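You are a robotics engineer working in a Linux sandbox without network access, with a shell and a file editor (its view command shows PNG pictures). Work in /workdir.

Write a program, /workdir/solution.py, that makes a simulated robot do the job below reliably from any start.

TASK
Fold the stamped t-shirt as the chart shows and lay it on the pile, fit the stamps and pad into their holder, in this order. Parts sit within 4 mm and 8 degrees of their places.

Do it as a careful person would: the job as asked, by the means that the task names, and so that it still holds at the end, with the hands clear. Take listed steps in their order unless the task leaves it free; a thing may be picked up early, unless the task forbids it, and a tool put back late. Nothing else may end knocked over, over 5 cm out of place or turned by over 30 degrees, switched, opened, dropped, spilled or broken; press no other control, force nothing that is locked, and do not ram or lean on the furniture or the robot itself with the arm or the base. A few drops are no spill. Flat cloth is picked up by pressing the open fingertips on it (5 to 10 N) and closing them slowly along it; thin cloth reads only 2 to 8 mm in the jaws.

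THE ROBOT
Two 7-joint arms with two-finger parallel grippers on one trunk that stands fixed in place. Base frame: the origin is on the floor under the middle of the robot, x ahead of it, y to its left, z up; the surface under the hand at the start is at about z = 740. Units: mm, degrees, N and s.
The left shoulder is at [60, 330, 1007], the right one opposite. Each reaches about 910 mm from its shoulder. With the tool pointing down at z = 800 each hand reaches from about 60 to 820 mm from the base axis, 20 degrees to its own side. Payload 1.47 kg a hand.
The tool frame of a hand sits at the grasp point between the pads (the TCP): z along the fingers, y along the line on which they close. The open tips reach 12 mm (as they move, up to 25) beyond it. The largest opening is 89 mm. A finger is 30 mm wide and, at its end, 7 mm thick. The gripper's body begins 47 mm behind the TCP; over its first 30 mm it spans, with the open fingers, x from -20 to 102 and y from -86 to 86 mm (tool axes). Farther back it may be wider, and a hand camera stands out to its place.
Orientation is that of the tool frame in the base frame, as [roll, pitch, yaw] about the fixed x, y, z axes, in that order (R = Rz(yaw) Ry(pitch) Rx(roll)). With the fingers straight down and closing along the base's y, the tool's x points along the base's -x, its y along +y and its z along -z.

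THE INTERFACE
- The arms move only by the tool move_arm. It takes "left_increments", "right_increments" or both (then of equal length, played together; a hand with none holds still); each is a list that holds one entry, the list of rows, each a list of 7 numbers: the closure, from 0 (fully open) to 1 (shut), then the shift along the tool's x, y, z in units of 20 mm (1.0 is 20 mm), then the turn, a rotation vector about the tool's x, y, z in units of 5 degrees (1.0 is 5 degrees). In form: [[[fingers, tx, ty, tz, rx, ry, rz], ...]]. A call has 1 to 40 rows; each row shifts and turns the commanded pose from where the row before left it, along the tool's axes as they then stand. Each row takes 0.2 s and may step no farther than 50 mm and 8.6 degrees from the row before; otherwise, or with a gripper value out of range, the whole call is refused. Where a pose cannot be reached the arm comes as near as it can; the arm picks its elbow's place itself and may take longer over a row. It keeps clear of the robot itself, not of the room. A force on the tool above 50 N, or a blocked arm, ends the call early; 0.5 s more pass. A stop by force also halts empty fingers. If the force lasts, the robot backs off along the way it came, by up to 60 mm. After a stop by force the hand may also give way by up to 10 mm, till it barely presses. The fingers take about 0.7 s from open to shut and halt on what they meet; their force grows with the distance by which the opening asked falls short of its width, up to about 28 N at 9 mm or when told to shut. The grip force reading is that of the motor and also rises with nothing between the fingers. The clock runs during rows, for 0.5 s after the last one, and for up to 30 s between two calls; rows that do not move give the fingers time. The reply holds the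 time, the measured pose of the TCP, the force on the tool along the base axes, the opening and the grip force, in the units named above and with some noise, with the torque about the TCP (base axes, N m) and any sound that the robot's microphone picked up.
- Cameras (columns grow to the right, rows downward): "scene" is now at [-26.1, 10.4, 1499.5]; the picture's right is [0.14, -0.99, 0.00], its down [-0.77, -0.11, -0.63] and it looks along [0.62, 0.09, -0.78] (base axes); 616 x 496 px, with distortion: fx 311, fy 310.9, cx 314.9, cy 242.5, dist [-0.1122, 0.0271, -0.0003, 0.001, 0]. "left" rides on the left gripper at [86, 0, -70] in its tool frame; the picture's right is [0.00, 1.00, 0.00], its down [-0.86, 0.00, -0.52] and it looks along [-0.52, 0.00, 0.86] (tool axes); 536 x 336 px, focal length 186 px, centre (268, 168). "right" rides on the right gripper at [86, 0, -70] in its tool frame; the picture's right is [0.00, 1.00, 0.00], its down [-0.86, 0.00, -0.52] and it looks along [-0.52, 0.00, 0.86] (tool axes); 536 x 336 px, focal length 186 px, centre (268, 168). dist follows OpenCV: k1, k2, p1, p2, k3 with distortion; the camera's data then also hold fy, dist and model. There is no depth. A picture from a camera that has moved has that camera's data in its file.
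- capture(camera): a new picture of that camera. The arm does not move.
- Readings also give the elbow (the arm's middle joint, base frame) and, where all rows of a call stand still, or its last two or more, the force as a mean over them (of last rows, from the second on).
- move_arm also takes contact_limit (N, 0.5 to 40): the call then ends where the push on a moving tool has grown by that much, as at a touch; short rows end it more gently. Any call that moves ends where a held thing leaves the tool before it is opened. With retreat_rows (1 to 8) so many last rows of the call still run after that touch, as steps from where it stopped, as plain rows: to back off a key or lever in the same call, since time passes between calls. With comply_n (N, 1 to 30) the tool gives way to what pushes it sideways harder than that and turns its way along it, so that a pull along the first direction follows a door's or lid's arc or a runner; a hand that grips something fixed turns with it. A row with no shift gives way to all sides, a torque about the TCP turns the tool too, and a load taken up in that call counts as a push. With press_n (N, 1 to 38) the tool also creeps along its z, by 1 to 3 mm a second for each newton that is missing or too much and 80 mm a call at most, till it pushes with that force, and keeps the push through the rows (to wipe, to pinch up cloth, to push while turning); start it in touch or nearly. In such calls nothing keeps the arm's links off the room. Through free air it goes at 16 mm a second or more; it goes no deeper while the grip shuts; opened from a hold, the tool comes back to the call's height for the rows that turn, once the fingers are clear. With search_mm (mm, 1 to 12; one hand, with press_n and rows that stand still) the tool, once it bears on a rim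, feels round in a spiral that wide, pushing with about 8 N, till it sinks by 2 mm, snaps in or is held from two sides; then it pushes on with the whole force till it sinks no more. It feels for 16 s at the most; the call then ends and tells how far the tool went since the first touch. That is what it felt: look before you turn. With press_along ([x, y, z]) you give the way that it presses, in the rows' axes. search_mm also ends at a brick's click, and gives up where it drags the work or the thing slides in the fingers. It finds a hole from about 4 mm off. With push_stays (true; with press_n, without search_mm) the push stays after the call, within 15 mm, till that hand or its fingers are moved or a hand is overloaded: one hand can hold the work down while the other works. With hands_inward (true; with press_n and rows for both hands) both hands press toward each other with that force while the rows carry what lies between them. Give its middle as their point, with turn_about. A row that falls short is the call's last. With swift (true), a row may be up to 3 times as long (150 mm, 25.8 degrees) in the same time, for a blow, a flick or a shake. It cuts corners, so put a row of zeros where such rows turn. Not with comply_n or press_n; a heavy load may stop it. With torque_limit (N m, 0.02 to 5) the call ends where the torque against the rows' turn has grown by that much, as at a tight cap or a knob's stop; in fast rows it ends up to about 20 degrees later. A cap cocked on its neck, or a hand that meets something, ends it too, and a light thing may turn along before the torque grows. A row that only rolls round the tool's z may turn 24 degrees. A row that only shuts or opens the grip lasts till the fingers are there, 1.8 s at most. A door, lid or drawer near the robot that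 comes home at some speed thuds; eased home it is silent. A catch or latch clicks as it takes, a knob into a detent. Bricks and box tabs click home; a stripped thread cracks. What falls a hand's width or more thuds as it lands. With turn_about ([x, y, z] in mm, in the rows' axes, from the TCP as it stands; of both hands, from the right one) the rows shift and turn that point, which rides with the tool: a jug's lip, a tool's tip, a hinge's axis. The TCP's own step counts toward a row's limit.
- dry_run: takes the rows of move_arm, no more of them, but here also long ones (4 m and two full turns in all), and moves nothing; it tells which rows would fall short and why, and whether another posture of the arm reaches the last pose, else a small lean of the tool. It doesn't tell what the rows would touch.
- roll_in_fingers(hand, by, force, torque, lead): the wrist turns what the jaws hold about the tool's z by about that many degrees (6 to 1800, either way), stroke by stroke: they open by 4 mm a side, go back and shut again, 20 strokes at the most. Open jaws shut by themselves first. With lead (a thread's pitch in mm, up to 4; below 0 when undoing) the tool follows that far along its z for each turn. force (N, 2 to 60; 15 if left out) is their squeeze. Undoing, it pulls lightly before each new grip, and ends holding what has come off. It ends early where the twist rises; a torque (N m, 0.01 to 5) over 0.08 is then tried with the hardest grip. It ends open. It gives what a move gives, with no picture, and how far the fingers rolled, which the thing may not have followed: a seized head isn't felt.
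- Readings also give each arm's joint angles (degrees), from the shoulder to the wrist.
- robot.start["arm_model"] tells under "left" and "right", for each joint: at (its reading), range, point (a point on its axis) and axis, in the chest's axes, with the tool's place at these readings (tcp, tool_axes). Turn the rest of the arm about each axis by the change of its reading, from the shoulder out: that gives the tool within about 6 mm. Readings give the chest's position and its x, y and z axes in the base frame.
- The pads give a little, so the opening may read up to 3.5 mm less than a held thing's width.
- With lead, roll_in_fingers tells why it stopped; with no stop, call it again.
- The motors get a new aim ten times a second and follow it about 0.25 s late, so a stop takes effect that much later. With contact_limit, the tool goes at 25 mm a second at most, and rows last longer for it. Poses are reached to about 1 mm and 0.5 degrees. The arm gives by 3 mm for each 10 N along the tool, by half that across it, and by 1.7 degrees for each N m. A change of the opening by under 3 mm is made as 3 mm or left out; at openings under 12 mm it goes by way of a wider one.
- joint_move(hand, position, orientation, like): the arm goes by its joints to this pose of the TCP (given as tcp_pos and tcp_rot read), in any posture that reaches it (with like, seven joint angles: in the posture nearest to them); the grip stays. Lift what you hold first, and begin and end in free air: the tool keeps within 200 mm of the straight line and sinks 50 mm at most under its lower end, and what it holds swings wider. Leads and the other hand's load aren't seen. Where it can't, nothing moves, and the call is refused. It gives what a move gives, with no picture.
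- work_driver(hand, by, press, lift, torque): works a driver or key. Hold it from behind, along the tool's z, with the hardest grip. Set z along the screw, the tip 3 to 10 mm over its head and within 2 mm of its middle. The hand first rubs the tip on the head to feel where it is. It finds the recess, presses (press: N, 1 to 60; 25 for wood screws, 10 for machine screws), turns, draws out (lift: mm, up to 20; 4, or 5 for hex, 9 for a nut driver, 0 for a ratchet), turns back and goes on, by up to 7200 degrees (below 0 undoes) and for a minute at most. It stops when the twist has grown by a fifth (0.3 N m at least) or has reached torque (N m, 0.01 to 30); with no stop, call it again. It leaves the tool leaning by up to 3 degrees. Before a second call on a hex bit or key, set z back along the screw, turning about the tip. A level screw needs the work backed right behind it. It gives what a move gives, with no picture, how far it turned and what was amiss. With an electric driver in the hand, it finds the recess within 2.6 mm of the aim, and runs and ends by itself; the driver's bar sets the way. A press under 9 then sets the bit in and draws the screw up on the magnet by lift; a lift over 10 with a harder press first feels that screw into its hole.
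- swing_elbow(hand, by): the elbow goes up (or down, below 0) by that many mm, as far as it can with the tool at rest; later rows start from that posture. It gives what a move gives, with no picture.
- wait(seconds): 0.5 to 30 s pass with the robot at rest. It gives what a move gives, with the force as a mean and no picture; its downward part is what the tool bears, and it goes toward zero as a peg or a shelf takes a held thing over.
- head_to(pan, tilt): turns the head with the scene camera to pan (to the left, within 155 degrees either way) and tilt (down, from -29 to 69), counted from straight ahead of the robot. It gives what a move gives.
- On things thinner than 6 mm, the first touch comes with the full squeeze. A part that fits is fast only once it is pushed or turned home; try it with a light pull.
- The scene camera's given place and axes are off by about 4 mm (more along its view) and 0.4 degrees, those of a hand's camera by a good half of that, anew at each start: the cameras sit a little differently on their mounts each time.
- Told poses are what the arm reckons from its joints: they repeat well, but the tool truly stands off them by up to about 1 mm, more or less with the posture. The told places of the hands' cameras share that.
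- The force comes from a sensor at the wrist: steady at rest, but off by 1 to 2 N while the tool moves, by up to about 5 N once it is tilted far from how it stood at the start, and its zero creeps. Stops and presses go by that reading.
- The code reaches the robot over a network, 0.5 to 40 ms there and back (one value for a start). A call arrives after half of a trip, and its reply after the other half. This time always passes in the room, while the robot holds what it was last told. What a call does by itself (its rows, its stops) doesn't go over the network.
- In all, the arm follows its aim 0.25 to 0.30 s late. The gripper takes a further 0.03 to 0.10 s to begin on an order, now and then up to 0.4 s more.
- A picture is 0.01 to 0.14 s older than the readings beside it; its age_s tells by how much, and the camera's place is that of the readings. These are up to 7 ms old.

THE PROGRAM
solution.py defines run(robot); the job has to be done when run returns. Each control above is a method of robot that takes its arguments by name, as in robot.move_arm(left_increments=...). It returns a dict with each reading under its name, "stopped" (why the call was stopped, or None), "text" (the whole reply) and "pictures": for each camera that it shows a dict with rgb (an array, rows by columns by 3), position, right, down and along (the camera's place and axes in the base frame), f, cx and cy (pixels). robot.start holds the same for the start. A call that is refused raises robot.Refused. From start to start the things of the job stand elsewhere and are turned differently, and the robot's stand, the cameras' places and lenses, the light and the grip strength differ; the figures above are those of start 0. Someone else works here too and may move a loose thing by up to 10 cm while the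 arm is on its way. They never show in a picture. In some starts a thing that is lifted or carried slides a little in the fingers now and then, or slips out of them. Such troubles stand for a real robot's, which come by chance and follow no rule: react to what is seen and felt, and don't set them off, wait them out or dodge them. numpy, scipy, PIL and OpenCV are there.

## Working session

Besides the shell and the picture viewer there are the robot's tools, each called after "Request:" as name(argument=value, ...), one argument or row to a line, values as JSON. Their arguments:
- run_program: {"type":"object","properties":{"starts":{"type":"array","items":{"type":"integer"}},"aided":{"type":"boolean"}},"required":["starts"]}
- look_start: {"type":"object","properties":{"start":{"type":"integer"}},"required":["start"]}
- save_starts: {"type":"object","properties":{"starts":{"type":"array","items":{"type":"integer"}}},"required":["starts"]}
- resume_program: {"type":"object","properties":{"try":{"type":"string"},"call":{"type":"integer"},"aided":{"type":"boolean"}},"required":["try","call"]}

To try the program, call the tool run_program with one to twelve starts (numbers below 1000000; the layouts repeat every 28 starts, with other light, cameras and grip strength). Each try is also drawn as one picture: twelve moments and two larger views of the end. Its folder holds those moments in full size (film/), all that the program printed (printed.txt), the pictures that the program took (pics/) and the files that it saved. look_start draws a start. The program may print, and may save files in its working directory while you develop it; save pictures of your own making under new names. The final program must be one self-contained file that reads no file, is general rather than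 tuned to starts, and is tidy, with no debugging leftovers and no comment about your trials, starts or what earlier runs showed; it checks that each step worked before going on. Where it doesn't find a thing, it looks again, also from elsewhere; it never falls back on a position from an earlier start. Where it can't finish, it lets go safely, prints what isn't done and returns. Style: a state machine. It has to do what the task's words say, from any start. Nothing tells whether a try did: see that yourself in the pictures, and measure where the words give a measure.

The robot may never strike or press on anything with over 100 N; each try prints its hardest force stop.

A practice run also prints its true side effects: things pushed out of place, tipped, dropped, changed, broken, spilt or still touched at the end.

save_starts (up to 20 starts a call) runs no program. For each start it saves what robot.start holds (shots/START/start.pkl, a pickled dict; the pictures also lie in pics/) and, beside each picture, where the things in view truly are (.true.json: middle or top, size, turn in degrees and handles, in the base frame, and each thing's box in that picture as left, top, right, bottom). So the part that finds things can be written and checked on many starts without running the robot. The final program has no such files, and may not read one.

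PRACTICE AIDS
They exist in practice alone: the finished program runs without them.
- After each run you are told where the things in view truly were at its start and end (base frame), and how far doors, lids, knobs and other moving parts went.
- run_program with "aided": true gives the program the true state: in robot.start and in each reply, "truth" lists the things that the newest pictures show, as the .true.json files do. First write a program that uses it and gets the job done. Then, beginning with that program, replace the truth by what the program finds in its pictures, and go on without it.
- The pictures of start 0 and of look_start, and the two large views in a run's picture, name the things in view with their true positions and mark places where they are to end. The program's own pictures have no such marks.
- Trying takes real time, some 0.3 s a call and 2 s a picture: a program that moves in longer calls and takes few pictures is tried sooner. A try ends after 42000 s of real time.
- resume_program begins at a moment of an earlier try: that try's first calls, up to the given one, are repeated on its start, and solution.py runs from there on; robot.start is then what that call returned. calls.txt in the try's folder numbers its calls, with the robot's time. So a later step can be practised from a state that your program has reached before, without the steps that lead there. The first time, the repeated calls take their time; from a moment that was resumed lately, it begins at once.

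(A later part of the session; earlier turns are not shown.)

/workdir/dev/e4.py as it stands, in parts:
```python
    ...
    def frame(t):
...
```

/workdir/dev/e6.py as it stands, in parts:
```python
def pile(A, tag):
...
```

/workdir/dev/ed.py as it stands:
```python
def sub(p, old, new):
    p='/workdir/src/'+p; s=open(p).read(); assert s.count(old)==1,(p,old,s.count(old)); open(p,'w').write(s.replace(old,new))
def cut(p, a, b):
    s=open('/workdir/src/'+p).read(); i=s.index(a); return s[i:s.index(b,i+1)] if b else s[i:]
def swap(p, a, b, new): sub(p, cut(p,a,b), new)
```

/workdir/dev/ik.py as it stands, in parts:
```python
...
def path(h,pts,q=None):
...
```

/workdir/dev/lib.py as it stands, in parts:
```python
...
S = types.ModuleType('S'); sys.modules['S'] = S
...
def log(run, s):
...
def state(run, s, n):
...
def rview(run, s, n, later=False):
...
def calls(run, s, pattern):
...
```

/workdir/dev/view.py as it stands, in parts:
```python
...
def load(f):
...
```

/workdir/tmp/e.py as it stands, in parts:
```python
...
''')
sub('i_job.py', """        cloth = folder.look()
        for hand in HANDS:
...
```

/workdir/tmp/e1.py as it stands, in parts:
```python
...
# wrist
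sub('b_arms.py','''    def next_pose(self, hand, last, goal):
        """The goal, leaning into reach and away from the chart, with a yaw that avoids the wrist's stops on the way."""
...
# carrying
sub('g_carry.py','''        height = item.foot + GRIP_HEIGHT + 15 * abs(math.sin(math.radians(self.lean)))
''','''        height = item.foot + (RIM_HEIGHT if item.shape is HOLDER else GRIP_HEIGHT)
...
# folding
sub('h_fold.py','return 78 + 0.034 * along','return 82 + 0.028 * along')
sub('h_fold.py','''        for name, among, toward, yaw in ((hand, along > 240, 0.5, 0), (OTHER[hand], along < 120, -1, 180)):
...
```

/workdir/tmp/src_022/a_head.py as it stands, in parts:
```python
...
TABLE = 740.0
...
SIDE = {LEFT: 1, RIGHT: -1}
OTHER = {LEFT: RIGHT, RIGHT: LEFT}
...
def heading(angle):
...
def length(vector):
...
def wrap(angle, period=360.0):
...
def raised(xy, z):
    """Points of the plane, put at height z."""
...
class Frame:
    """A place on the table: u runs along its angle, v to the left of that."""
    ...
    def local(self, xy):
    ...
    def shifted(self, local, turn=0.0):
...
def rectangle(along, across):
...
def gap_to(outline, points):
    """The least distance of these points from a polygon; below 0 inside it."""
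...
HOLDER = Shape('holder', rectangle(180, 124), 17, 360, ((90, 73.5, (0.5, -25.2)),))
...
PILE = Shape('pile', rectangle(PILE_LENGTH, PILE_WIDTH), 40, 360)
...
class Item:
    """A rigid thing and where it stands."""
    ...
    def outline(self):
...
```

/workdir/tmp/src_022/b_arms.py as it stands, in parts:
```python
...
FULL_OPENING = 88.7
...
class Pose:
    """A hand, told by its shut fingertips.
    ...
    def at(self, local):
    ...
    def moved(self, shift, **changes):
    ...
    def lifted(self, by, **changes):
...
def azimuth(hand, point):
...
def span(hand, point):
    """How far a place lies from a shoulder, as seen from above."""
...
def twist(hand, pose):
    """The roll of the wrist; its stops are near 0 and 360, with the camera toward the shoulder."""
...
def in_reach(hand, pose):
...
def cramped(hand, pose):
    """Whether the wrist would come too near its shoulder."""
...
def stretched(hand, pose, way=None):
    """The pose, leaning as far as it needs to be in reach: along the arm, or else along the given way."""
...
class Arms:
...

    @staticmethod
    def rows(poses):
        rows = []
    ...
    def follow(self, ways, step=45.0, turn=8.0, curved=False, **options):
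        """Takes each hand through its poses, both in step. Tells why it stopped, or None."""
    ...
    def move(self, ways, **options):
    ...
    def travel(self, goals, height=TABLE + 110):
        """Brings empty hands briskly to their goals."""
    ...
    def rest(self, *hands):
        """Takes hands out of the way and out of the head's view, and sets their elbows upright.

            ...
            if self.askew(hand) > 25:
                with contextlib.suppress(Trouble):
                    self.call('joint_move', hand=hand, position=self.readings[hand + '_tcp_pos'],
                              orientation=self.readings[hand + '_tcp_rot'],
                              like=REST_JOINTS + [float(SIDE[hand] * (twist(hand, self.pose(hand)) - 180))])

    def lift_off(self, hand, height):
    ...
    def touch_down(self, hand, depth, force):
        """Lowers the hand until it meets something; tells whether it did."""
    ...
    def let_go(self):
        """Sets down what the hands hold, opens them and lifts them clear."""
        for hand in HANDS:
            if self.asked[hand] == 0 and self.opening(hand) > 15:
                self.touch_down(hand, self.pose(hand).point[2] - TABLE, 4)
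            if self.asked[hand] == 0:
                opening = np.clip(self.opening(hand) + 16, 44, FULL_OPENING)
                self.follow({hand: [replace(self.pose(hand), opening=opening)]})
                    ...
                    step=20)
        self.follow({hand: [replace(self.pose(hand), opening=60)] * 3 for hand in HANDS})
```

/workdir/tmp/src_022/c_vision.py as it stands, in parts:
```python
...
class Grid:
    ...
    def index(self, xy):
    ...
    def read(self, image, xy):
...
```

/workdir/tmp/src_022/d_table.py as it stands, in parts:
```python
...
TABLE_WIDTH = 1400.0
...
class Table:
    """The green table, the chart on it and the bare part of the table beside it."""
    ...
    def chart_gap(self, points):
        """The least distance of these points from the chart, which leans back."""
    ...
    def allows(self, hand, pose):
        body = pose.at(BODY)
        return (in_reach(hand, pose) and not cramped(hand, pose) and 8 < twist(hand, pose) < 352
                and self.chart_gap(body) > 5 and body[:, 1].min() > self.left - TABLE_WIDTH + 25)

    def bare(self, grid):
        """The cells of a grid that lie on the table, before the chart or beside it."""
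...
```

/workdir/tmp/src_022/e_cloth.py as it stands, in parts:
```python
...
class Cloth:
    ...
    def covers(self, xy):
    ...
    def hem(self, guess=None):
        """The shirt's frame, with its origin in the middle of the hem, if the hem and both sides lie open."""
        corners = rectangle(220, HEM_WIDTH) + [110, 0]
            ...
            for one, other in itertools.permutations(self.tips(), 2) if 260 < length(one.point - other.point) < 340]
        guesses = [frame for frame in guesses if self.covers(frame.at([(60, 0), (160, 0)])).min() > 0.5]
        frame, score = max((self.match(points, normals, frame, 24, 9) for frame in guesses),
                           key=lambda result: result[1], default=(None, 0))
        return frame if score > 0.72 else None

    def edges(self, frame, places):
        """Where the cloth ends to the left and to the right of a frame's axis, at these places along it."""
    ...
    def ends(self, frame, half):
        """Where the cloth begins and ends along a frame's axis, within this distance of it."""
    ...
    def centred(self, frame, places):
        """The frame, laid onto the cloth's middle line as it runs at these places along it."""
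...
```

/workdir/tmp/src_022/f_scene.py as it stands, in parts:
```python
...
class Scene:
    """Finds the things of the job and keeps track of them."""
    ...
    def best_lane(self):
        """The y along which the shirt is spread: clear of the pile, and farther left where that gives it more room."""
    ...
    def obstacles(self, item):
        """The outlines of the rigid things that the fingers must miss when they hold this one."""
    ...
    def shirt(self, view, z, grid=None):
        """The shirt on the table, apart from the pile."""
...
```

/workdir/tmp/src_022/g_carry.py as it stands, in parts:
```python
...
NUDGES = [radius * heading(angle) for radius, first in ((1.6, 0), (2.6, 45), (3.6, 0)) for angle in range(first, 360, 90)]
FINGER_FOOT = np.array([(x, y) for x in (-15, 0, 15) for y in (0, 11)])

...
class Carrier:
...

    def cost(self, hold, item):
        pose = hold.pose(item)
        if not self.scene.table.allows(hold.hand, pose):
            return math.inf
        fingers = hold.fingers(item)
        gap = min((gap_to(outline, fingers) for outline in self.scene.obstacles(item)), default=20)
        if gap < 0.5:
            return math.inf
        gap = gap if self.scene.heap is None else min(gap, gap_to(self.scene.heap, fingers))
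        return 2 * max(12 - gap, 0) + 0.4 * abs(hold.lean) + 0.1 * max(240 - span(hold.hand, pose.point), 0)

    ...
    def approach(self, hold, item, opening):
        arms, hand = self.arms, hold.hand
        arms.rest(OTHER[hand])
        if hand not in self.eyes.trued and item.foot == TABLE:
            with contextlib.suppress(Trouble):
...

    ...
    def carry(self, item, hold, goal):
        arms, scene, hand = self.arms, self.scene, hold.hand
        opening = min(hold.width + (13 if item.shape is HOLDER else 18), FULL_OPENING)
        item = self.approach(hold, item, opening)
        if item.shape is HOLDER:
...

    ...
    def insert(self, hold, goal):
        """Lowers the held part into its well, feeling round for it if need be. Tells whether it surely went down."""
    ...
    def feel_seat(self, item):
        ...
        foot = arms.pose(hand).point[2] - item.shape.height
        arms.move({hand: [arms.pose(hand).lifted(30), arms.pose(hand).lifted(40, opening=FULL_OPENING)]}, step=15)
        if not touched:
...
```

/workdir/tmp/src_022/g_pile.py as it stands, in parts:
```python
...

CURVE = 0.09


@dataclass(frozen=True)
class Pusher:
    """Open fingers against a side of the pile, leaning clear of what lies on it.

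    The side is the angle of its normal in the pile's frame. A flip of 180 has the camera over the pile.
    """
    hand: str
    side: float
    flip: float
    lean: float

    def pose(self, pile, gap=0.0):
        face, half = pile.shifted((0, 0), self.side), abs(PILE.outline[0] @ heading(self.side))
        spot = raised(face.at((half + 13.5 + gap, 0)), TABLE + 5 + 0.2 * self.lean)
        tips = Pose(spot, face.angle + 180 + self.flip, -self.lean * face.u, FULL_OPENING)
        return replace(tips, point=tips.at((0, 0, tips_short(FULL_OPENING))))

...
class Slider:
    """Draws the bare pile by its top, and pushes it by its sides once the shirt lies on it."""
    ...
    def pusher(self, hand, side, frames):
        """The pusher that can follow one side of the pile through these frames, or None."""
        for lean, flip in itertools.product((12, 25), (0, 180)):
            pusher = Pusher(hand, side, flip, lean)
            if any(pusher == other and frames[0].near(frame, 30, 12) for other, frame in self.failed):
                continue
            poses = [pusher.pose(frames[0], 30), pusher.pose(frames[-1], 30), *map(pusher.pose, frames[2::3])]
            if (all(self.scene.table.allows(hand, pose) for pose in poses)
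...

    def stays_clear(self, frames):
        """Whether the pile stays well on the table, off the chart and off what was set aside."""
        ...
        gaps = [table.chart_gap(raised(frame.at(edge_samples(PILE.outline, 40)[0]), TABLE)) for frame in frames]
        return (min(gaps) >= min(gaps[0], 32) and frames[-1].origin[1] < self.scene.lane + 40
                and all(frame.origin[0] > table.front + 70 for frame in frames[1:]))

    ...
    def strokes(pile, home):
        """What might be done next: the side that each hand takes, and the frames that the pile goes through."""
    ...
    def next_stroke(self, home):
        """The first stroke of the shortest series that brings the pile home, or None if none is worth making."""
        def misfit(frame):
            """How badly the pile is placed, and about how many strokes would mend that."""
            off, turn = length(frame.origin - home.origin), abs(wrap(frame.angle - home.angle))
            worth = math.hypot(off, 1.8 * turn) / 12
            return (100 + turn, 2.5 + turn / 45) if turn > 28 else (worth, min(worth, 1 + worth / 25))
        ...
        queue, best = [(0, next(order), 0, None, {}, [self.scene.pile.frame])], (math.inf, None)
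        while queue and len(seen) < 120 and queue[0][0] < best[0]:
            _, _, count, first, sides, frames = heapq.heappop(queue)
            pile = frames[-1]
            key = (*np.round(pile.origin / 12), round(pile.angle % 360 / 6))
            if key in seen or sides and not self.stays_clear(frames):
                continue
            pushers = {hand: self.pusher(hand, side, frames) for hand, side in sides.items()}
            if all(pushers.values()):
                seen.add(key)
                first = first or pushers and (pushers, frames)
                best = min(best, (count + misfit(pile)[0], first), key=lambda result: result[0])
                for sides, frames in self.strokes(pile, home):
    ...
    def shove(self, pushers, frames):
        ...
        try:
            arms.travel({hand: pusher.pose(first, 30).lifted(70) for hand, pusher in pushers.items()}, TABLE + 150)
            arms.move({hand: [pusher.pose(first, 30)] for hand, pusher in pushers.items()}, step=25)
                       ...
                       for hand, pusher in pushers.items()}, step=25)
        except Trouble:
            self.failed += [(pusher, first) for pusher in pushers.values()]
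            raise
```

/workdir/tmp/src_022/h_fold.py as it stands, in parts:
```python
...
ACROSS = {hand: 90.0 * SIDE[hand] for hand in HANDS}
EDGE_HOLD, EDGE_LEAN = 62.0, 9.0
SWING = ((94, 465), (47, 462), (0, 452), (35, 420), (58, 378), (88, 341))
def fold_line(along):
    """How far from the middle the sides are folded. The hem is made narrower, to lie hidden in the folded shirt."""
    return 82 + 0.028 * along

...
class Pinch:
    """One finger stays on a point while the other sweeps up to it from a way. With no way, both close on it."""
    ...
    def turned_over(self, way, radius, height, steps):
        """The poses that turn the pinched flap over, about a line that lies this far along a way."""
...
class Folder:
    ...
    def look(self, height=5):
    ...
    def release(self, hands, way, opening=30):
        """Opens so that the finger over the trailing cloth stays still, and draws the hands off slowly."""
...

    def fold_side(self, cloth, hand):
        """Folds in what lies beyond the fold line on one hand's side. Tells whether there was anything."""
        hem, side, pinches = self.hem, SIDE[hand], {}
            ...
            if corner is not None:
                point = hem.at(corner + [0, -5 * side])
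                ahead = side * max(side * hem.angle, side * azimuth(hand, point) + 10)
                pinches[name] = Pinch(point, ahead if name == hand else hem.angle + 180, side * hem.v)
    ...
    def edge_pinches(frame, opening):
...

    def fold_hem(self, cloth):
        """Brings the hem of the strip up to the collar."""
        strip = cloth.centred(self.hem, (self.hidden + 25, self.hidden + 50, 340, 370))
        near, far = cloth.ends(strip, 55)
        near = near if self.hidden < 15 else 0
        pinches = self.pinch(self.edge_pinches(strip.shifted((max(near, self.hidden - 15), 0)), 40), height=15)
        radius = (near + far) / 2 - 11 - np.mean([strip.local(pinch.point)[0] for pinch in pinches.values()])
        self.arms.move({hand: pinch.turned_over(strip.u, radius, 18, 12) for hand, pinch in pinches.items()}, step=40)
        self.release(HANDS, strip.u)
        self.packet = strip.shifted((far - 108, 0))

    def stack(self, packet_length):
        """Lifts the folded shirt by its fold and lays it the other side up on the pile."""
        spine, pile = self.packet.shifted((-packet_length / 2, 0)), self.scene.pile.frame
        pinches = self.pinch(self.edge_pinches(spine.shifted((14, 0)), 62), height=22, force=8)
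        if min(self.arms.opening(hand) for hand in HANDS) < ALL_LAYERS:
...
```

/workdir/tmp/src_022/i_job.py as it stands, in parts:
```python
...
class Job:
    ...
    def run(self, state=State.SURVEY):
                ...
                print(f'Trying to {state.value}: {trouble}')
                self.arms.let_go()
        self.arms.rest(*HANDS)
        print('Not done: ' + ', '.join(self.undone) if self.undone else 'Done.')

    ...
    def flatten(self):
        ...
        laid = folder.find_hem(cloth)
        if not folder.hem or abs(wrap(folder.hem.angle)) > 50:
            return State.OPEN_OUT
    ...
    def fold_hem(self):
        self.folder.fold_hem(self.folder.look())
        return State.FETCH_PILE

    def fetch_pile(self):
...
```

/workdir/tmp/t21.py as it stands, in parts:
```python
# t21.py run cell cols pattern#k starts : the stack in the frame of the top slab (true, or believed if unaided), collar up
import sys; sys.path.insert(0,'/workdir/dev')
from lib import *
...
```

```bash
cd /workdir && cat > tmp/e2.py <<'E'
import sys; sys.path.insert(0,'/workdir/dev')
from ed import *
# hem near the robot only
sub('e_cloth.py', """        guesses = [frame for frame in guesses if self.covers(frame.at([(60, 0), (160, 0)])).min() > 0.5]
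""", """        guesses = [frame for frame in guesses
                   if abs(wrap(frame.angle)) < 45 and self.covers(frame.at([(60, 0), (160, 0)])).min() > 0.5]
""")
sub('e_cloth.py', "in the middle of the hem, if the hem and both sides lie open.", "in the middle of the hem, if that is near and it and both sides lie open.")
sub('i_job.py', "if not folder.hem or abs(wrap(folder.hem.angle)) > 50:", "if not folder.hem:")
# other shoulder
sub('d_table.py', """        return (in_reach(hand, pose) and not cramped(hand, pose) and 8 < twist(hand, pose) < 352
                and self.chart_gap(body) > 5 and body[:, 1].min() > self.left - TABLE_WIDTH + 25)
""", """        return (in_reach(hand, pose) and not cramped(hand, pose) and 8 < twist(hand, pose) < 352
                and span(OTHER[hand], pose.point) > 265
                and self.chart_gap(body) > 5 and body[:, 1].min() > self.left - TABLE_WIDTH + 25)
""")
# feel_seat
swap('g_carry.py', "        arms.rest(OTHER[hand])\n        arms.travel({hand: Pose(item.top + [0, 0, 18]", "        arms.move({hand: [arms.pose(hand).lifted(30)", """        poses = [stretched(hand, Pose(item.top, azimuth(hand, item.top) + 180 + turn, opening=0))
                 for turn in sorted(range(-160, 161, 40), key=abs)]
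        arms.rest(OTHER[hand])
        arms.travel({hand: max(poses, key=lambda pose: self.scene.table.allows(hand, pose.lifted(-14))).lifted(18)})
        touched = arms.touch_down(hand, 32, 3)
        foot = arms.pose(hand).at(SHUT_TIPS)[:, 2].min() - item.shape.height
""")
sub('g_carry.py', "FINGER_FOOT = ", "SHUT_TIPS = raised(rectangle(30, 14), 0)\nFINGER_FOOT = ")
# finger spare
sub('g_carry.py', """    def cost(self, hold, item):
        pose = hold.pose(item)
        if not self.scene.table.allows(hold.hand, pose):
            return math.inf
        fingers = hold.fingers(item)
        gap = min((gap_to(outline, fingers) for outline in self.scene.obstacles(item)), default=20)
        if gap < 0.5:
            return math.inf
        gap = gap if self.scene.heap is None else min(gap, gap_to(self.scene.heap, fingers))
""", """    def finger_room(self, hold, item):
        return min((gap_to(outline, hold.fingers(item)) for outline in self.scene.obstacles(item)), default=20)

    def cost(self, hold, item):
        pose = hold.pose(item)
        gap = self.finger_room(hold, item) if self.scene.table.allows(hold.hand, pose) else 0
        if gap < 0.5:
            return math.inf
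        gap = gap if self.scene.heap is None else min(gap, gap_to(self.scene.heap, hold.fingers(item)))
""")
sub('g_carry.py', """        opening = min(hold.width + (13 if item.shape is HOLDER else 18), FULL_OPENING)
""", """        spare = np.clip(self.finger_room(hold, item), 3.5, 6.5 if item.shape is HOLDER else 9)
        opening = min(hold.width + 2 * spare, FULL_OPENING)
""")
# unstick
swap('b_arms.py', "        self.follow({hand: [replace(self.pose(hand), opening=60)] * 3", None, """        self.follow({hand: [replace(self.pose(hand), opening=60)] * 3 for hand in HANDS})
        for hand in HANDS:
            if span(OTHER[hand], self.pose(hand).point) < 330:
                self.follow({hand: [self.pose(hand).moved([100, 100 * SIDE[hand], 0])]})


""")
sub('b_arms.py', "opens them and lifts them clear.", "opens them and takes them clear of the table and of the other arm.")
sub('i_job.py', """                self.arms.let_go()
        self.arms.rest(*HANDS)
""", """                with contextlib.suppress(Trouble):
                    self.arms.let_go()
        with contextlib.suppress(Trouble):
            self.arms.rest(*HANDS)
""")
# cloth
sub('h_fold.py', "return 82 + 0.028 * along", "return 86 + 0.028 * along")
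sub('h_fold.py', "EDGE_HOLD, EDGE_LEAN = 62.0, 9.0", "EDGE_HOLD, EDGE_LEAN = 65.0, 9.0")
sub('h_fold.py', """    def fold_side(self, cloth, hand):
""", """    def turn_over(self, pinches, way, radius, height, steps):
        \"\"\"Pinches a flap and turns it over along a way. The radius is reckoned from the point that a hand holds.\"\"\"
        self.arms.move({hand: pinch.turned_over(way, radius(pinch.point), height, steps)
                        for hand, pinch in self.pinch(pinches, height).items()}, step=42)
        self.release(pinches, way)

    def side_pinch(self, hand, point):
        side = SIDE[hand]
        return Pinch(point, side * max(side * self.hem.angle, side * azimuth(hand, point) + 10), side * self.hem.v)

    def fold_side(self, cloth, hand):
""")
swap('h_fold.py', "                point = hem.at(corner + [0, -5 * side])\n", "    @staticmethod\n    def edge_pinches", """                pinch = self.side_pinch(hand, hem.at(corner + [0, -5 * side]))
                pinches[name] = pinch if name == hand else replace(pinch, yaw=hem.angle + 180)

        def radius(point):
            along, across = hem.local(point)
            return side * across - fold_line(along)

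        if pinches:
            self.turn_over(pinches, -side * hem.v, radius, 10, 8)
        return bool(pinches)

    def tuck_in(self, cloth, hand):
        \"\"\"Lays an end that juts out of the strip on one hand's side back onto it. Tells whether there was one.\"\"\"
        side, places = SIDE[hand], np.arange(self.hidden + 120, 385, 6)
        edge = cloth.edges(self.hem, places)[HANDS.index(hand)]
        jut = side * edge - fold_line(places)
        jut -= max(np.percentile(jut, 30), -3)
        if jut.max() < 15:
            return False
        point = self.hem.at((places[jut > jut.max() - 4].mean(), edge[jut.argmax()] - side * min(jut.max() - 3, 22)))
        self.turn_over({hand: self.side_pinch(hand, point)}, -side * self.hem.v, lambda _: 12 + jut.max(), 16, 6)
        return True

""")
swap('h_fold.py', "    def fold_hem(self, cloth):", "    def stack(self", """    def fold_hem(self, cloth):
        \"\"\"Brings the hem of the strip up to the collar, or first onto the table if it hangs. Tells whether it is up.\"\"\"
        hidden, far = self.hidden, cloth.ends(self.hem, 55)[1]
        strip = cloth.centred(self.hem, (hidden + 25, hidden + 50, far - 85, far - 55))
        near = cloth.ends(strip, 55)[0] if hidden < 15 else 0
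        pinches = self.edge_pinches(strip.shifted((max(near, hidden - 15), 0)), 40)
        if hidden > 32:
            self.turn_over(pinches, strip.u, lambda _: hidden / 2 + 12, 18, 6)
            self.hem = strip.shifted((hidden + 10, 0))
            return False
        self.turn_over(pinches, strip.u, lambda point: (near + far) / 2 - 11 - strip.local(point)[0], 18, 12)
        self.packet = strip.shifted((far - 108, 0))
        return True

""")
sub('i_job.py', """        for hand in HANDS:
            if folder.fold_side(cloth, hand):
                return State.FOLD_SIDES
        return State.FOLD_HEM
""", """        if any(step(cloth, hand) for step in (folder.fold_side, folder.tuck_in) for hand in HANDS):
            return State.FOLD_SIDES
        return State.FOLD_HEM
""")
sub('i_job.py', """        self.folder.fold_hem(self.folder.look())
        return State.FETCH_PILE
""", """        return State.FETCH_PILE if self.folder.fold_hem(self.folder.look()) else State.FOLD_HEM
""")
E
python3 tmp/e2.py && python3 - <<'E' | head -40
import sys; sys.path.insert(0,'/workdir/dev')
from lib import *
# what would tuck_in see on the finished strips of runs 017 and 022
for d in sorted(glob.glob('/workdir/runs/0[12][72]_start*/log.txt')):
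    run,s=re.findall(r'runs/(\d+)_start(\d+)',d)[0]
    if run not in ('017','022'): continue
    ns=calls(run,s,'fold_hem.* PIC')
    if not ns: continue
    n=ns[0]; st=state(run,s,n); v=rview(run,s,n); t=st['table']
    sc=S.Scene(None,None); sc.table=S.Table(t[0],t[1],t[2],S.Frame(*t[3]),t[4],None); sc.pile=S.Item(S.PILE,S.Frame(st['pile'][1],st['pile'][2]))
    c=sc.shirt(v,745); hem=S.Frame(*st['hem']); hid=max(t[0]+5-hem.origin[0],0)
    places=np.arange(hid+120,385,6); out=[]
    try:
      for side,edge in zip((1,-1),c.edges(hem,places)):
        j=side*edge-(82+0.028*places); out.append((round(np.percentile(j,30)),round((j-max(np.percentile(j,30),-3)).max()),int(places[j.argmax()])))
    except S.Trouble as e: out=e
    print(run,s,'hidden',round(hid),out)
E
```

```text
017 364 hidden 0 [(4, 12, 384), (-5, 2, 156)]
017 367 hidden 18 [(-1, 3, 329), (-14, -5, 137)]
017 371 hidden 0 [(-11, 0, 120), (0, 4, 318)]
017 373 hidden 0 [(-1, 4, 366), (-6, 2, 132)]
017 379 hidden 20 [(-18, -7, 169), (-5, 3, 151)]
017 383 hidden 18 [(-1, 3, 294), (-6, 3, 372)]
017 385 hidden 9 [(-4, 3, 177), (-3, 5, 165)]
017 387 hidden 18 [(-1, 3, 354), (-4, 2, 162)]
017 391 hidden 0 [(2, 7, 342), (3, 2, 120)]
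022 396 hidden 10 [(-2, 3, 292), (-7, 3, 130)]
022 398 hidden 4 [(-10, 4, 124), (2, 4, 298)]
022 400 hidden 9 [(-5, 5, 129), (-7, 8, 129)]
022 402 hidden 9 [(0, 7, 140), (-2, 9, 128)]
022 403 hidden 11 [(-11, 0, 131), (-4, 5, 173)]
022 404 hidden 79 [(2, 2, 264), (-10, -2, 372)]
022 405 hidden 5 [(1, 2, 305), (-7, 7, 131)]
022 409 hidden 8 [(0, 3, 206), (-3, 2, 344)]
022 413 hidden 29 [(-3, 7, 167), (-3, 25, 287)]
022 416 hidden 7 [(-5, 2, 126), (-2, 4, 126)]
022 417 hidden 5 [(2, 3, 376), (-10, 3, 124)]
```

```bash
cd /workdir && cat tmp/t14.py | head -20; python3 - <<'E'
import sys; sys.path.insert(0,'/workdir/dev')
from lib import *
L=pickle.load(open('/workdir/tmp/layouts.pkl','rb'))
for d in sorted(glob.glob('/workdir/runs/022_start*/log.txt')):
    run,s=re.findall(r'runs/(\d+)_start(\d+)',d)[0]
    st=state(run,s,calls(run,s,'pinch_sleeve')[0]); L[int(s)%28]=dict(table=st['table'],pile=st['pile'][1:3])
pickle.dump(L,open('/workdir/tmp/layouts.pkl','wb')); print(sorted(L))
E
python3 tmp/t12.py | cut -c1-200 | head -30
```

```text
import sys; sys.path.insert(0,'/workdir/dev')
from lib import *
import collections
out={}
for f in sorted(glob.glob('/workdir/runs/01[234]_start*/')):
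    run,s=re.findall(r'(\d+)_start(\d+)',f)[0]
    try: d=state(run,s,60)
    except Exception as e: continue
    if not d['table'] or not d['lane']: continue
    t=d['table']; T=S.Table(t[0],t[1],t[2],S.Frame(*t[3]),t[4],None)
    out[int(s)%28]=dict(table=t[:5],lane=d['lane'],pile=(d['pile'][1],d['pile'][2]))
for n in range(28):
    if n in out: continue
    fs=[f for f in glob.glob('/workdir/runs/011_start*/') if int(re.findall(r'start(\d+)',f)[0])%28==n]
    print('missing',n,fs)
for n,d in sorted(out.items()):
    t=d['table']; T=S.Table(t[0],t[1],t[2],S.Frame(*t[3]),t[4],None)
    print(n,'front',round(t[0]),'left',round(t[1]),'lane',round(d['lane']),'chart',T.chart.origin.round(),round(T.chart.angle),'room',[round(T.room_ahead(d['lane'],h)-t[0]) for h in (70,160,275)],'pile',d['pile'][0].round(),round(S.wrap(d['pile'][1])))
pickle.dump(out,open('/workdir/tmp/layouts.pkl','wb'))
[0, 1, 2, 3, 4, 5, 6, 7, 8, 9, 10, 11, 12, 13, 14, 15, 17, 18, 19, 20, 21, 22, 23, 24, 25, 26, 27]
0 lane 10 room 499 [ 463. -205.] draw-166 gap167 l270f+r90>463,-205,-108 l180f+r0>463,-205,-20 r180>583,-256,-20 r90>531,-400,-20 ERR 0 0 0.1
1 lane 0 room 514 [ 440. -215.] draw169 gap86 l270+r90>440,-215,132 l0f+r180>440,-215,42 r0>373,-275,38 r90>480,-475,18 ERR 3 1 0.1
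2 lane -60 room 451 [ 471. -275.] draw181 gap134 l270f+r90>471,-275,-110 l180f+r0>471,-275,-18 r180>603,-314,-10 r90>595,-531,5 r180>622,-529,5 ERR 0 0 0.1
3 lane 0 room 499 [ 519. -215.] draw169 gap156 l270f+r90>519,-215,-110 l180f+r0>519,-215,-18 l90+r270>519,-215,-3 r90>575,-651,17 ERR 1 0 0.1
4 lane -79 room 560 [ 440. -294.] draw190 gap135 l270fL+r90>440,-294,-108 l180f+r0>440,-294,-42 r180>516,-373,-46 l180+r0f>516,-373,-18 r90>442,-960,-4 r180>486,-963,-4 ERR 0 0 0.1
5 lane -60 room 469 [ 440. -275.] draw176 gap189 l270f+r90>440,-275,-110 l180f+r0>440,-275,-44 r180>473,-312,-48 l180+r0>473,-312,-18 l90+r270>473,-312,10 r90>502,-505,10 ERR 0 0 0.1
6 lane -60 room 456 [ 455. -275.] draw-161 gap135 l270f+r90>455,-275,-108 l180f+r0>455,-275,-42 r90>419,-310,-46 r180>675,-500,-25 r90f>652,-551,-25 ERR 0 0 0.3
7 lane -183 room 560 [ 467. -398.] draw-164 gap151 l270f+r90>467,-398,-108 l180fL+r0>467,-398,-22 r180>629,-476,-26 r90>489,-923,-22 r180>527,-939,-22 ERR 0 0 0.2
8 lane 0 room 459 [ 440. -215.] draw-160 gap58 l270f+r90f>440,-215,-108 l180f+r0f>440,-215,-46 r270>478,-183,-50 r90f>341,-299,-50 r180>506,-441,-31 r90f>476,-495,-26 r180f>535,-524,-26 ERR 0 0 1.1
9 lane -60 room 490 [ 440. -275.] draw155 gap70 l270+r90>440,-275,132 l0f+r180>440,-275,42 r0>387,-324,40 r90>531,-548,31 ERR 9 0 0.1
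10 lane -60 room 493 [ 440. -275.] draw-159 gap149 l270f+r90>440,-275,-108 l180f+r0>440,-275,-27 r180>615,-349,-15 r90>518,-646,-27 r180>535,-654,-27 ERR 0 0 0.1
11 lane -60 room 465 [ 467. -275.] draw181 gap53 l270f+r90>467,-275,-110 l180f+r0>467,-275,-18 r180>607,-315,-10 r90>599,-453,3 r180>619,-452,4 ERR 1 0 0.1
12 lane 0 room 378 [ 440. -215.] draw172 gap113 l270f+r90>440,-215,132 l0f+r180>440,-215,42 r0f>334,-304,34 r90>442,-542,14 ERR 7 0 0.0
13 lane -60 room 492 [ 455. -275.] draw170 gap125 l270+r90>455,-275,135 l0f+r180>455,-275,69 r180>470,-227,73 l0+r180>470,-227,42 r0>415,-278,40 r90>612,-653,16 ERR 1 0 0.2
14 lane -60 room 496 [ 440. -275.] draw177 gap103 l270f+r90>440,-275,-110 l180f+r0>440,-275,-44 r180>473,-312,-48 l180+r0f>473,-312,-18 r90>413,-612,-3 r180>483,-613,3 ERR 4 -6 0.0
15 lane 0 room 423 [ 440. -215.] draw153 gap69 l270f+r90>440,-215,132 l0f+r180f>440,-215,53 r0>360,-316,46 r90>514,-514,33 r0f>479,-537,33 ERR 0 0 0.1
17 lane -60 room 455 [ 467. -275.] draw177 gap36 l270f+r90>467,-275,-110 l180f+r0>467,-275,-18 l90+r270>467,-275,9 r90>566,-703,9 r180>703,-681,9 ERR 0 0 0.0
18 lane -60 room 470 [ 440. -275.] draw157 gap201 l270+r90>440,-275,132 l0f+r180>440,-275,42 l90f+r270>440,-275,9 r90>539,-553,29 r0>527,-560,29 ERR 0 0 0.1
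19 lane 0 room 414 [ 471. -215.] draw186 gap142 l270f+r90>471,-215,-110 l180f+r0>471,-215,-18 r180>573,-256,-22 r90>491,-635,0 ERR 1 0 0.0
20 lane 29 room 430 [ 440. -186.] draw159 gap75 l270f+r90>440,-186,132 l0f+r180f>440,-186,47 r0>312,-319,39 r90L>371,-404,30 ERR 9 3 0.0
21 lane 50 room 428 [ 440. -165.] draw-167 gap35 r90>440,15,-180 l270f+r90f>440,15,-108 l180f+r0f>440,15,-19 l90+r270>440,15,1 r90>414,-532,-7 ERR 0 12 0.6
22 lane -60 room 519 [ 440. -275.] draw176 gap79 l270f+r90>440,-275,-110 l180f+r0>440,-275,-44 r180>473,-312,-48 l180+r0>473,-312,-18 l90+r270>473,-312,10 r90>501,-541,10 ERR 0 0 0.1
23 lane -60 room 409 [ 440. -275.] draw-177 gap27 l270f+r90>440,-275,-108 l180f+r0>440,-275,-29 r180>537,-328,-24 r90>486,-506,-9 r180>591,-523,-9 ERR 0 0 0.1
24 lane -91 room 502 [ 440. -306.] draw155 gap62 l270fL+r90>440,-306,-110 l180f+r0>440,-306,-44 r180>473,-343,-48 l180+r0f>473,-343,-18 l90+r270>473,-343,23 r90>509,-447,19 r0f>370,-501,19 r90>502,-83
25 lane -60 room 560 [ 440. -275.] draw183 gap93 l270f+r90>440,-275,-110 l180f+r0>440,-275,-44 r180>473,-312,-48 l180+r0>473,-312,-18 r90>420,-647,3 r180>539,-642,3 ERR 0 0 0.0
26 lane 0 room 453 [ 440. -215.] draw176 gap124 l270f+r90>440,-215,-110 l180f+r0f>440,-215,-18 r90>374,-600,-2 r180>445,-599,4 ERR 4 -6 0.0
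27 lane -60 room 468 [ 463. -275.] draw174 gap24 l270f+r90>463,-275,-110 l180f+r0>463,-275,-18 l90+r270>463,-275,12 r90>563,-815,-0 r180>692,-804,11 ERR 14 -1 0.0
```

```bash
cd /workdir && cat > tmp/t22.py <<'E'
# Monte Carlo of the pile's return with noisy strokes
import sys; sys.path.insert(0,'/workdir/dev')
from lib import *
L=pickle.load(open('/workdir/tmp/layouts.pkl','rb')); rng=np.random.default_rng(int(sys.argv[1])); N=int(sys.argv[2])
for n,d in sorted(L.items()):
    if len(sys.argv)>3 and str(n) not in sys.argv[3:]: continue
    t=d['table']; res=[]; tm=0
    for rep in range(N):
        sc=S.Scene(None,None); sc.table=S.Table(t[0],t[1],t[2],S.Frame(t[3][0]+rng.normal(0,4,2),t[3][1]+rng.normal(0,1)),t[4],None)
        home=S.Frame(*d['pile']); sc.pile=S.Item(S.PILE,home); sc.lane=sc.best_lane()
        sc.pile=S.Item(S.PILE,S.Frame(np.array([max(t[0]+115,440),sc.lane-215])+rng.normal(0,4,2),180.0+rng.normal(0,4)))
        sl=S.Slider(None,sc)
        for k in range(14):
            t0=time.time(); s=sl.next_stroke(home); tm=max(tm,time.time()-t0)
            if not s: break
            f=s[1]; sc.pile=S.Item(S.PILE,f[-1].shifted(rng.normal(0,2,2),rng.normal(0,2)))
        p=sc.pile.frame; res.append((round(S.length(p.origin-home.origin)),round(abs(S.wrap(p.angle-home.angle))),k))
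    r=np.array(res)
    if r[:,0].max()>20 or r[:,1].max()>12 or r[:,2].max()>8: print(n,'off',sorted(r[:,0].tolist())[-4:],'turn',sorted(r[:,1].tolist())[-3:],'strokes',r[:,2].mean().round(1),r[:,2].max(),'t',round(tm,1))
E
time python3 tmp/t22.py 1 10 | head -30
```

```text
8 off [8, 11, 14, 17] turn [7, 8, 14] strokes 6.2 8 t 1.1
9 off [7, 8, 28, 182] turn [3, 3, 9] strokes 4.2 5 t 0.1
18 off [11, 11, 108, 112] turn [5, 8, 10] strokes 3.9 5 t 2.4
21 off [18, 19, 20, 69] turn [14, 14, 22] strokes 5.7 8 t 1.5
24 off [3, 5, 10, 21] turn [14, 14, 15] strokes 5.1 7 t 0.7
real	1m52.723s
user	1m52.812s
sys	0m0.028s
```

```bash
cd /workdir && sed -i 's/        sl=S.Slider(None,sc)$/        sl=S.Slider(None,sc); out=[]/; s/            f=s\[1\]; sc.pile/            f=s[1]; out.append("+".join(f"{x.hand[0]}{x.side%360}" for x in s[0].values())+f">{f[-1].origin[0]:.0f},{f[-1].origin[1]:.0f},{S.wrap(f[-1].angle):.0f}"); sc.pile/' tmp/t22.py && python3 - <<'E'
s=open('/workdir/tmp/t22.py').read()
s=s.replace("    r=np.array(res)","        if res[-1][0]>30: print(' ',n,'home',home.origin.round(),round(S.wrap(home.angle)),'front',round(t[0]),'chart',t[3][0].round(),round(t[3][1]),*out)\n    r=np.array(res)")
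open('/workdir/tmp/t22.py','w').write(s)
E
time python3 tmp/t22.py 2 25 9 18 21 | cut -c1-260 | head -14
```

```text
  18 home [ 527. -560.] 29 front 304 chart [782. -96.] 5 l270+r90>445,-264,132 l0+r180>446,-263,42 r90>612,-486,41
  18 home [ 527. -560.] 29 front 304 chart [782. -96.] 5 l270+r90>436,-274,132 l0+r180>438,-278,42 r90>610,-487,41
  18 home [ 527. -560.] 29 front 304 chart [782. -96.] 5 l270+r90>441,-274,132 l0+r180>442,-274,42 r90>607,-490,41
18 off [14, 109, 112, 113] turn [10, 10, 11] strokes 3.9 5 t 2.4
21 off [18, 19, 19, 22] turn [12, 14, 15] strokes 5.5 9 t 1.0
real	1m5.531s
user	1m5.621s
sys	0m0.068s
```

```bash
cd /workdir && python3 - <<'E' | head -40 | cut -c1-200
import sys; sys.path.insert(0,'/workdir/dev')
from lib import *
L=pickle.load(open('/workdir/tmp/layouts.pkl','rb')); d=L[18]; t=d['table']
sc=S.Scene(None,None); sc.table=S.Table(t[0],t[1],t[2],S.Frame(*t[3]),t[4],None); home=S.Frame(*d['pile']); sc.pile=S.Item(S.PILE,home); sc.lane=sc.best_lane()
sl=S.Slider(None,sc); print(t[4])
for pile in (S.Frame(np.array([610.,-487]),41),S.Frame(np.array([442.,-274]),42)):
  print('from',pile)
  for sides,frames in sl.strokes(pile,home):
    ok=sl.stays_clear(frames); p=[sl.pusher(h,s,frames) for h,s in sides.items()]
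    if ok and all(p): print('  ',sides,frames[-1].origin.round(),round(S.wrap(frames[-1].angle)),end=';')
  print()
pile=S.Frame(np.array([610.,-487]),41)
for lean in (12,25):
  for flip in (0,180):
    po=S.Pusher('right',0,flip,lean).pose(pile,30); print(lean,flip,po.point.round(),S.in_reach('right',po),round(S.twist('right',po)),round(sc.table.chart_gap(po.at(S.BODY))))
E
```

```text
461.61673271914356
from Frame(origin=array([ 610., -487.]), angle=41)
   {'right': 0} [ 522. -551.] 31;   {'right': 0} [ 540. -540.] 33;   {'right': 0} [ 558. -528.] 35;   {'right': 0} [ 524. -551.] 32;   {'right': 0} [ 527. -560.] 41;   {'right': 0} [ 572. -520.] 41;  
from Frame(origin=array([ 442., -274.]), angle=42)
   {'right': 0} [ 389. -317.] 36;   {'right': 0} [ 403. -307.] 37;   {'right': 0} [ 416. -296.] 39;   {'right': 0} [ 405. -307.] 42;   {'left': 90, 'right': 270} [ 442. -274.] 9;   {'left': 90, 'right
12 0 [ 725. -387.  736.] True 226 13
12 180 [ 725. -387.  736.] True 46 48
25 0 [ 724. -388.  739.] False 226 7
25 180 [ 724. -388.  739.] False 46 14
```

```bash
cd /workdir && cat > tmp/e3.py <<'E'
import sys; sys.path.insert(0,'/workdir/dev')
from ed import *
sub('g_pile.py', "CURVE = 0.09\n", "CURVE = 0.09\nAMPLE_GAP = 30.0\n")
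sub('g_pile.py', "A flip of 180 has the camera over the pile.\n", "A flip of 180 has the camera over the pile.\n    The fingers come down and go up at a gap from that side.\n")
sub('g_pile.py', """    lean: float

    def pose(self, pile, gap=0.0):
        face, half = pile.shifted((0, 0), self.side), abs(PILE.outline[0] @ heading(self.side))
        spot = raised(face.at((half + 13.5 + gap, 0)), TABLE + 5 + 0.2 * self.lean)
""", """    lean: float
    gap: float

    def pose(self, pile, off=0.0):
        face, half = pile.shifted((0, 0), self.side), abs(PILE.outline[0] @ heading(self.side))
        spot = raised(face.at((half + 13.5 + off * self.gap, 0)), TABLE + 5 + 0.2 * self.lean)
""")
sub('g_pile.py', """        for lean, flip in itertools.product((12, 25), (0, 180)):
            pusher = Pusher(hand, side, flip, lean)
""", """        for (lean, gap), flip in itertools.product(((12, AMPLE_GAP), (25, AMPLE_GAP), (16, 16), (4, 18)), (0, 180)):
            pusher = Pusher(hand, side, flip, lean, gap)
""")
sub('g_pile.py', "[pusher.pose(frames[0], 30), pusher.pose(frames[-1], 30), *map(pusher.pose, frames[2::3])]", "[pusher.pose(frames[0], 1), pusher.pose(frames[-1], 1), *map(pusher.pose, frames[2::3])]")
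sub('g_pile.py', """                seen.add(key)
""", """                seen.add(key)
                count += 1.5 * any(pusher.gap < AMPLE_GAP for pusher in pushers.values())
""")
swap('g_pile.py', "            arms.travel({hand: pusher.pose(first, 30)", "        except Trouble:\n            self.failed", """            arms.travel({hand: pusher.pose(first, 1).lifted(70) for hand, pusher in pushers.items()}, TABLE + 150)
            arms.move({hand: [pusher.pose(first, 1)] for hand, pusher in pushers.items()}, step=25)
            self.scene.pile = Item(PILE, last)
            arms.move({hand: [pusher.pose(first, off) for off in (0.67, 0.33, 0.13)] + [*map(pusher.pose, frames)]
                       + [pusher.pose(last, off) for off in (0, 0.5, 1)] + [pusher.pose(last, 1).lifted(70)]
                       for hand, pusher in pushers.items()}, step=25)
""")
sub('g_pile.py', "len(seen) < 120", "len(seen) < 200")
E
python3 tmp/e3.py && (time python3 tmp/t22.py 3 25 9 18 21 8 24 | cut -c1-300 | head -14) 2>&1 & (cd /workdir; sleep 2; python3 tmp/t22.py 4 10 | cut -c1-300 | head -14); wait
```

```text
  6 home [ 652. -551.] -25 front 340 chart [ 800. -100.] 2 l270+r90>454,-276,-108 l180+r0>452,-279,-40 r180>702,-442,-25
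6 off [4, 5, 10, 119] turn [2, 4, 4] strokes 4.4 5 t 1.9
21 off [9, 10, 14, 17] turn [13, 14, 15] strokes 5.0 5 t 1.4
24 off [17, 18, 19, 19] turn [13, 13, 14] strokes 4.2 6 t 1.0
21 off [16, 19, 23, 23] turn [13, 15, 16] strokes 5.2 8 t 2.4
24 off [20, 22, 24, 25] turn [14, 14, 15] strokes 4.7 6 t 1.8

real	3m48.047s
user	3m45.734s
sys	0m0.050s
```

```bash
cd /workdir && cat > tmp/e4.py <<'E'
import sys; sys.path.insert(0,'/workdir/dev')
from ed import *
sub('g_pile.py', """            pushers = {hand: self.pusher(hand, side, frames) for hand, side in sides.items()}
""", """            doubtful = [Frame(frame.origin + [12 if first else 0, 0], frame.angle) for frame in frames]
            pushers = {hand: self.pusher(hand, side, doubtful) for hand, side in sides.items()}
""")
sub('g_pile.py', '''or None if none is worth making."""
''', '''or None if none is worth making.

        A later stroke counts only if it could also be made with the pile a little farther ahead.
        """
''')
E
python3 tmp/e4.py && (python3 tmp/t22.py 4 12 | cut -c1-300 | head -14) 2>&1 & (cd /workdir; sleep 2; python3 tmp/t22.py 5 12 | cut -c1-300 | head -14); wait
```

```text
21 off [13, 17, 21, 21] turn [12, 13, 13] strokes 5.1 6 t 1.7
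23 off [8, 13, 13, 23] turn [5, 6, 7] strokes 5.1 6 t 1.0
24 off [7, 10, 15, 16] turn [14, 14, 16] strokes 5.2 6 t 1.7
  7 home [ 527. -939.] -22 front 352 chart [ 804. -758.] 6 l270+r90>467,-397,-108 l180+r0>467,-399,-42 r180>629,-510,-27
7 off [3, 4, 6, 437] turn [3, 3, 4] strokes 4.8 5 t 0.2
8 off [8, 9, 10, 13] turn [4, 5, 6] strokes 6.3 12 t 2.0
21 off [7, 9, 11, 17] turn [11, 13, 14] strokes 5.4 8 t 1.8
24 off [11, 13, 18, 18] turn [13, 14, 14] strokes 5.4 8 t 1.8
```

```bash
cd /workdir && python3 - <<'E' | head -30 | cut -c1-300
import sys; sys.path.insert(0,'/workdir/dev')
from lib import *
L=pickle.load(open('/workdir/tmp/layouts.pkl','rb')); d=L[7]; t=d['table']
sc=S.Scene(None,None); sc.table=S.Table(t[0],t[1],t[2],S.Frame(*t[3]),t[4],None); home=S.Frame(*d['pile']); sc.pile=S.Item(S.PILE,home); sc.lane=sc.best_lane()
sl=S.Slider(None,sc); print(t[:5])
for pile in (S.Frame(np.array([629.,-510]),-27),S.Frame(np.array([633.,-512]),-30)):
  print('from',pile, sc.table.chart_gap(S.raised(pile.at(S.PILE.outline),740)))
  for sides,frames in sl.strokes(pile,home):
    ok=sl.stays_clear(frames); p=[sl.pusher(h,s,frames) for h,s in sides.items()]
    if sides=={'right':90}: print('  ',frames[-1].origin.round(),round(S.wrap(frames[-1].angle)),ok,all(p),end=';')
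  print(); sc.pile=S.Item(S.PILE,pile); s=sl.next_stroke(home); print(s and (s[0],s[1][-1]))
  for lean,gap in ((12,30),(4,18)):
   for flip in (0,180):
    po=S.Pusher('right',90,flip,lean,gap).pose(pile,1); print(lean,flip,po.point.round(),S.in_reach('right',po),round(S.twist('right',po)),round(sc.table.chart_gap(po.at(S.BODY))))
E
```

```text
(np.float64(352.0), np.float64(52.0), np.float64(-1207.6), (array([ 804., -758.]), 5.767888897914148), 458.01507509138395)
from Frame(origin=array([ 629., -510.]), angle=-27) 52.90652743087557
   [ 489. -923.] -22 False True;   [ 524. -820.] -17 False True;   [ 554. -715.] -16 False True;   [ 451. -887.] -34 False True;   [ 517. -937.] -10 False True;   [ 606. -555.] -27 False True;   [ 579. -608.] -27 False True;   [ 547. -670.] -27 False True;
{}
12 0 [ 690. -391.  736.] True 248 97
12 180 [ 690. -391.  736.] True 68 81
4 0 [ 685. -400.  734.] True 249 80
4 180 [ 685. -400.  734.] True 69 88
from Frame(origin=array([ 633., -512.]), angle=-30) 42.927362751158654
   [ 479. -919.] -22 False True;   [ 515. -817.] -18 False True;   [ 549. -713.] -18 False True;   [ 448. -886.] -34 False True;   [ 505. -935.] -10 False True;   [ 608. -555.] -30 False True;   [ 578. -607.] -30 False True;   [ 543. -668.] -30 False True;
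{}
12 0 [ 700. -396.  736.] True 246 88
12 180 [ 700. -396.  736.] True 66 78
4 0 [ 695. -405.  734.] True 247 71
4 180 [ 695. -405.  734.] True 67 86
```

```bash
cd /workdir && cat > tmp/e5.py <<'E'
import sys; sys.path.insert(0,'/workdir/dev')
from ed import *
sub('g_pile.py', "def stays_clear(self, frames):", "def stays_clear(self, frames, doubt):")
sub('g_pile.py', """min(gaps[0], 32) and frames[-1].origin[1] < self.scene.lane + 40
                and all(frame.origin[0] > table.front + 70 for frame in frames[1:]))""", """min(gaps[0], 22 + doubt) and frames[-1].origin[1] < self.scene.lane + 50 - doubt
                and all(frame.origin[0] > table.front + 60 + doubt for frame in frames[1:]))""")
sub('g_pile.py', "            pile = frames[-1]\n", "            pile, doubt = frames[-1], 12 if first else 0\n")
sub('g_pile.py', "not self.stays_clear(frames):", "not self.stays_clear(frames, doubt):")
sub('g_pile.py', "frame.origin + [12 if first else 0, 0]", "frame.origin + [doubt, 0]")
sub('g_pile.py', "could also be made with the pile a little farther ahead.", "could also be made with the pile a little off its planned place.")
E
python3 tmp/e5.py && (python3 tmp/t22.py 6 16 | cut -c1-300 | head -14) 2>&1 & (cd /workdir; sleep 2; python3 tmp/t22.py 5 16 | cut -c1-300 | head -14); wait
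```

```text
8 off [8, 8, 10, 11] turn [6, 8, 9] strokes 5.9 11 t 1.7
  15 home [ 479. -537.] 33 front 248 chart [ 668. -134.] -2 l270+r90>438,-214,132 l0+r180>436,-218,53 r0>342,-326,41
15 off [8, 8, 10, 253] turn [2, 3, 13] strokes 4.1 5 t 0.1
  21 home [ 414. -532.] -19 front 204 chart [ 612. -294.] 1 l270+r90>440,-168,-108 l180+r0>439,-167,-19 r90>377,-527,-7
21 off [16, 20, 23, 39] turn [13, 13, 15] strokes 4.9 7 t 1.7
23 off [10, 11, 11, 14] turn [6, 7, 13] strokes 5.0 6 t 0.8
24 off [9, 10, 17, 17] turn [14, 14, 14] strokes 4.9 6 t 1.2
8 off [9, 10, 11, 11] turn [6, 7, 8] strokes 6.1 9 t 1.8
  15 home [ 479. -537.] 33 front 248 chart [ 668. -134.] -2 l270+r90>439,-215,132 l0+r180>436,-217,53 r0>342,-327,42
  15 home [ 479. -537.] 33 front 248 chart [ 668. -134.] -2 l270+r90>442,-213,132 l0+r180>443,-215,53 r0>344,-329,44
15 off [7, 10, 249, 250] turn [5, 12, 12] strokes 3.9 5 t 0.1
21 off [5, 6, 13, 20] turn [15, 15, 16] strokes 5.1 6 t 1.7
24 off [12, 19, 21, 23] turn [15, 15, 15] strokes 5.3 6 t 1.7
```

```bash
cd /workdir && cat > tmp/e6.py <<'E'
import sys; sys.path.insert(0,'/workdir/dev')
from ed import *
sub('g_pile.py', "[Frame(frame.origin + [doubt, 0], frame.angle) for frame in frames]", "[Frame(frame.origin + [math.copysign(doubt, frame.origin[0] - EASY_X), 0], frame.angle)\n                        for frame in frames]")
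sub('g_pile.py', "AMPLE_GAP = 30.0\n", "AMPLE_GAP = 30.0\nEASY_X = 470.0\n")
E
python3 tmp/e6.py && (python3 tmp/t22.py 6 18 | cut -c1-300 | head -14) 2>&1 & (cd /workdir; sleep 2; python3 tmp/t22.py 7 18 | cut -c1-300 | head -14); wait
```

```text
  8 home [ 535. -524.] -26 front 204 chart [ 660. -132.] -2 l270+r90>440,-213,-108 l180+r0>439,-212,-46 r90>354,-282,-50 r180>558,-495,-38
  8 home [ 535. -524.] -26 front 204 chart [ 660. -132.] -2 l270+r90>441,-223,-108 l180+r0>438,-227,-46 r90>360,-309,-46 r180>554,-500,-38
8 off [10, 28, 31, 37] turn [9, 9, 13] strokes 5.6 7 t 1.9
  21 home [ 414. -532.] -19 front 204 chart [ 612. -294.] 1 l270+r90>436,-160,-135 l180+r0>439,-162,-89 r180>441,-214,-91 r180>440,-263,-90 r180>439,-316,-93 l180+r0>440,-321,-39 r90>410,-359,-40 r180>460,-403,-39 r90>386,-522,-26
21 off [13, 18, 21, 32] turn [14, 14, 15] strokes 5.4 9 t 2.1
24 off [17, 20, 24, 24] turn [14, 14, 14] strokes 4.7 6 t 1.7
4 off [7, 8, 12, 22] turn [2, 3, 5] strokes 4.3 6 t 0.3
6 off [6, 7, 7, 19] turn [2, 3, 15] strokes 4.8 5 t 1.1
8 off [8, 8, 12, 15] turn [10, 12, 15] strokes 6.0 7 t 2.1
21 off [13, 18, 19, 20] turn [12, 13, 14] strokes 5.3 7 t 1.4
24 off [19, 20, 21, 22] turn [13, 13, 14] strokes 4.8 8 t 1.5
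```

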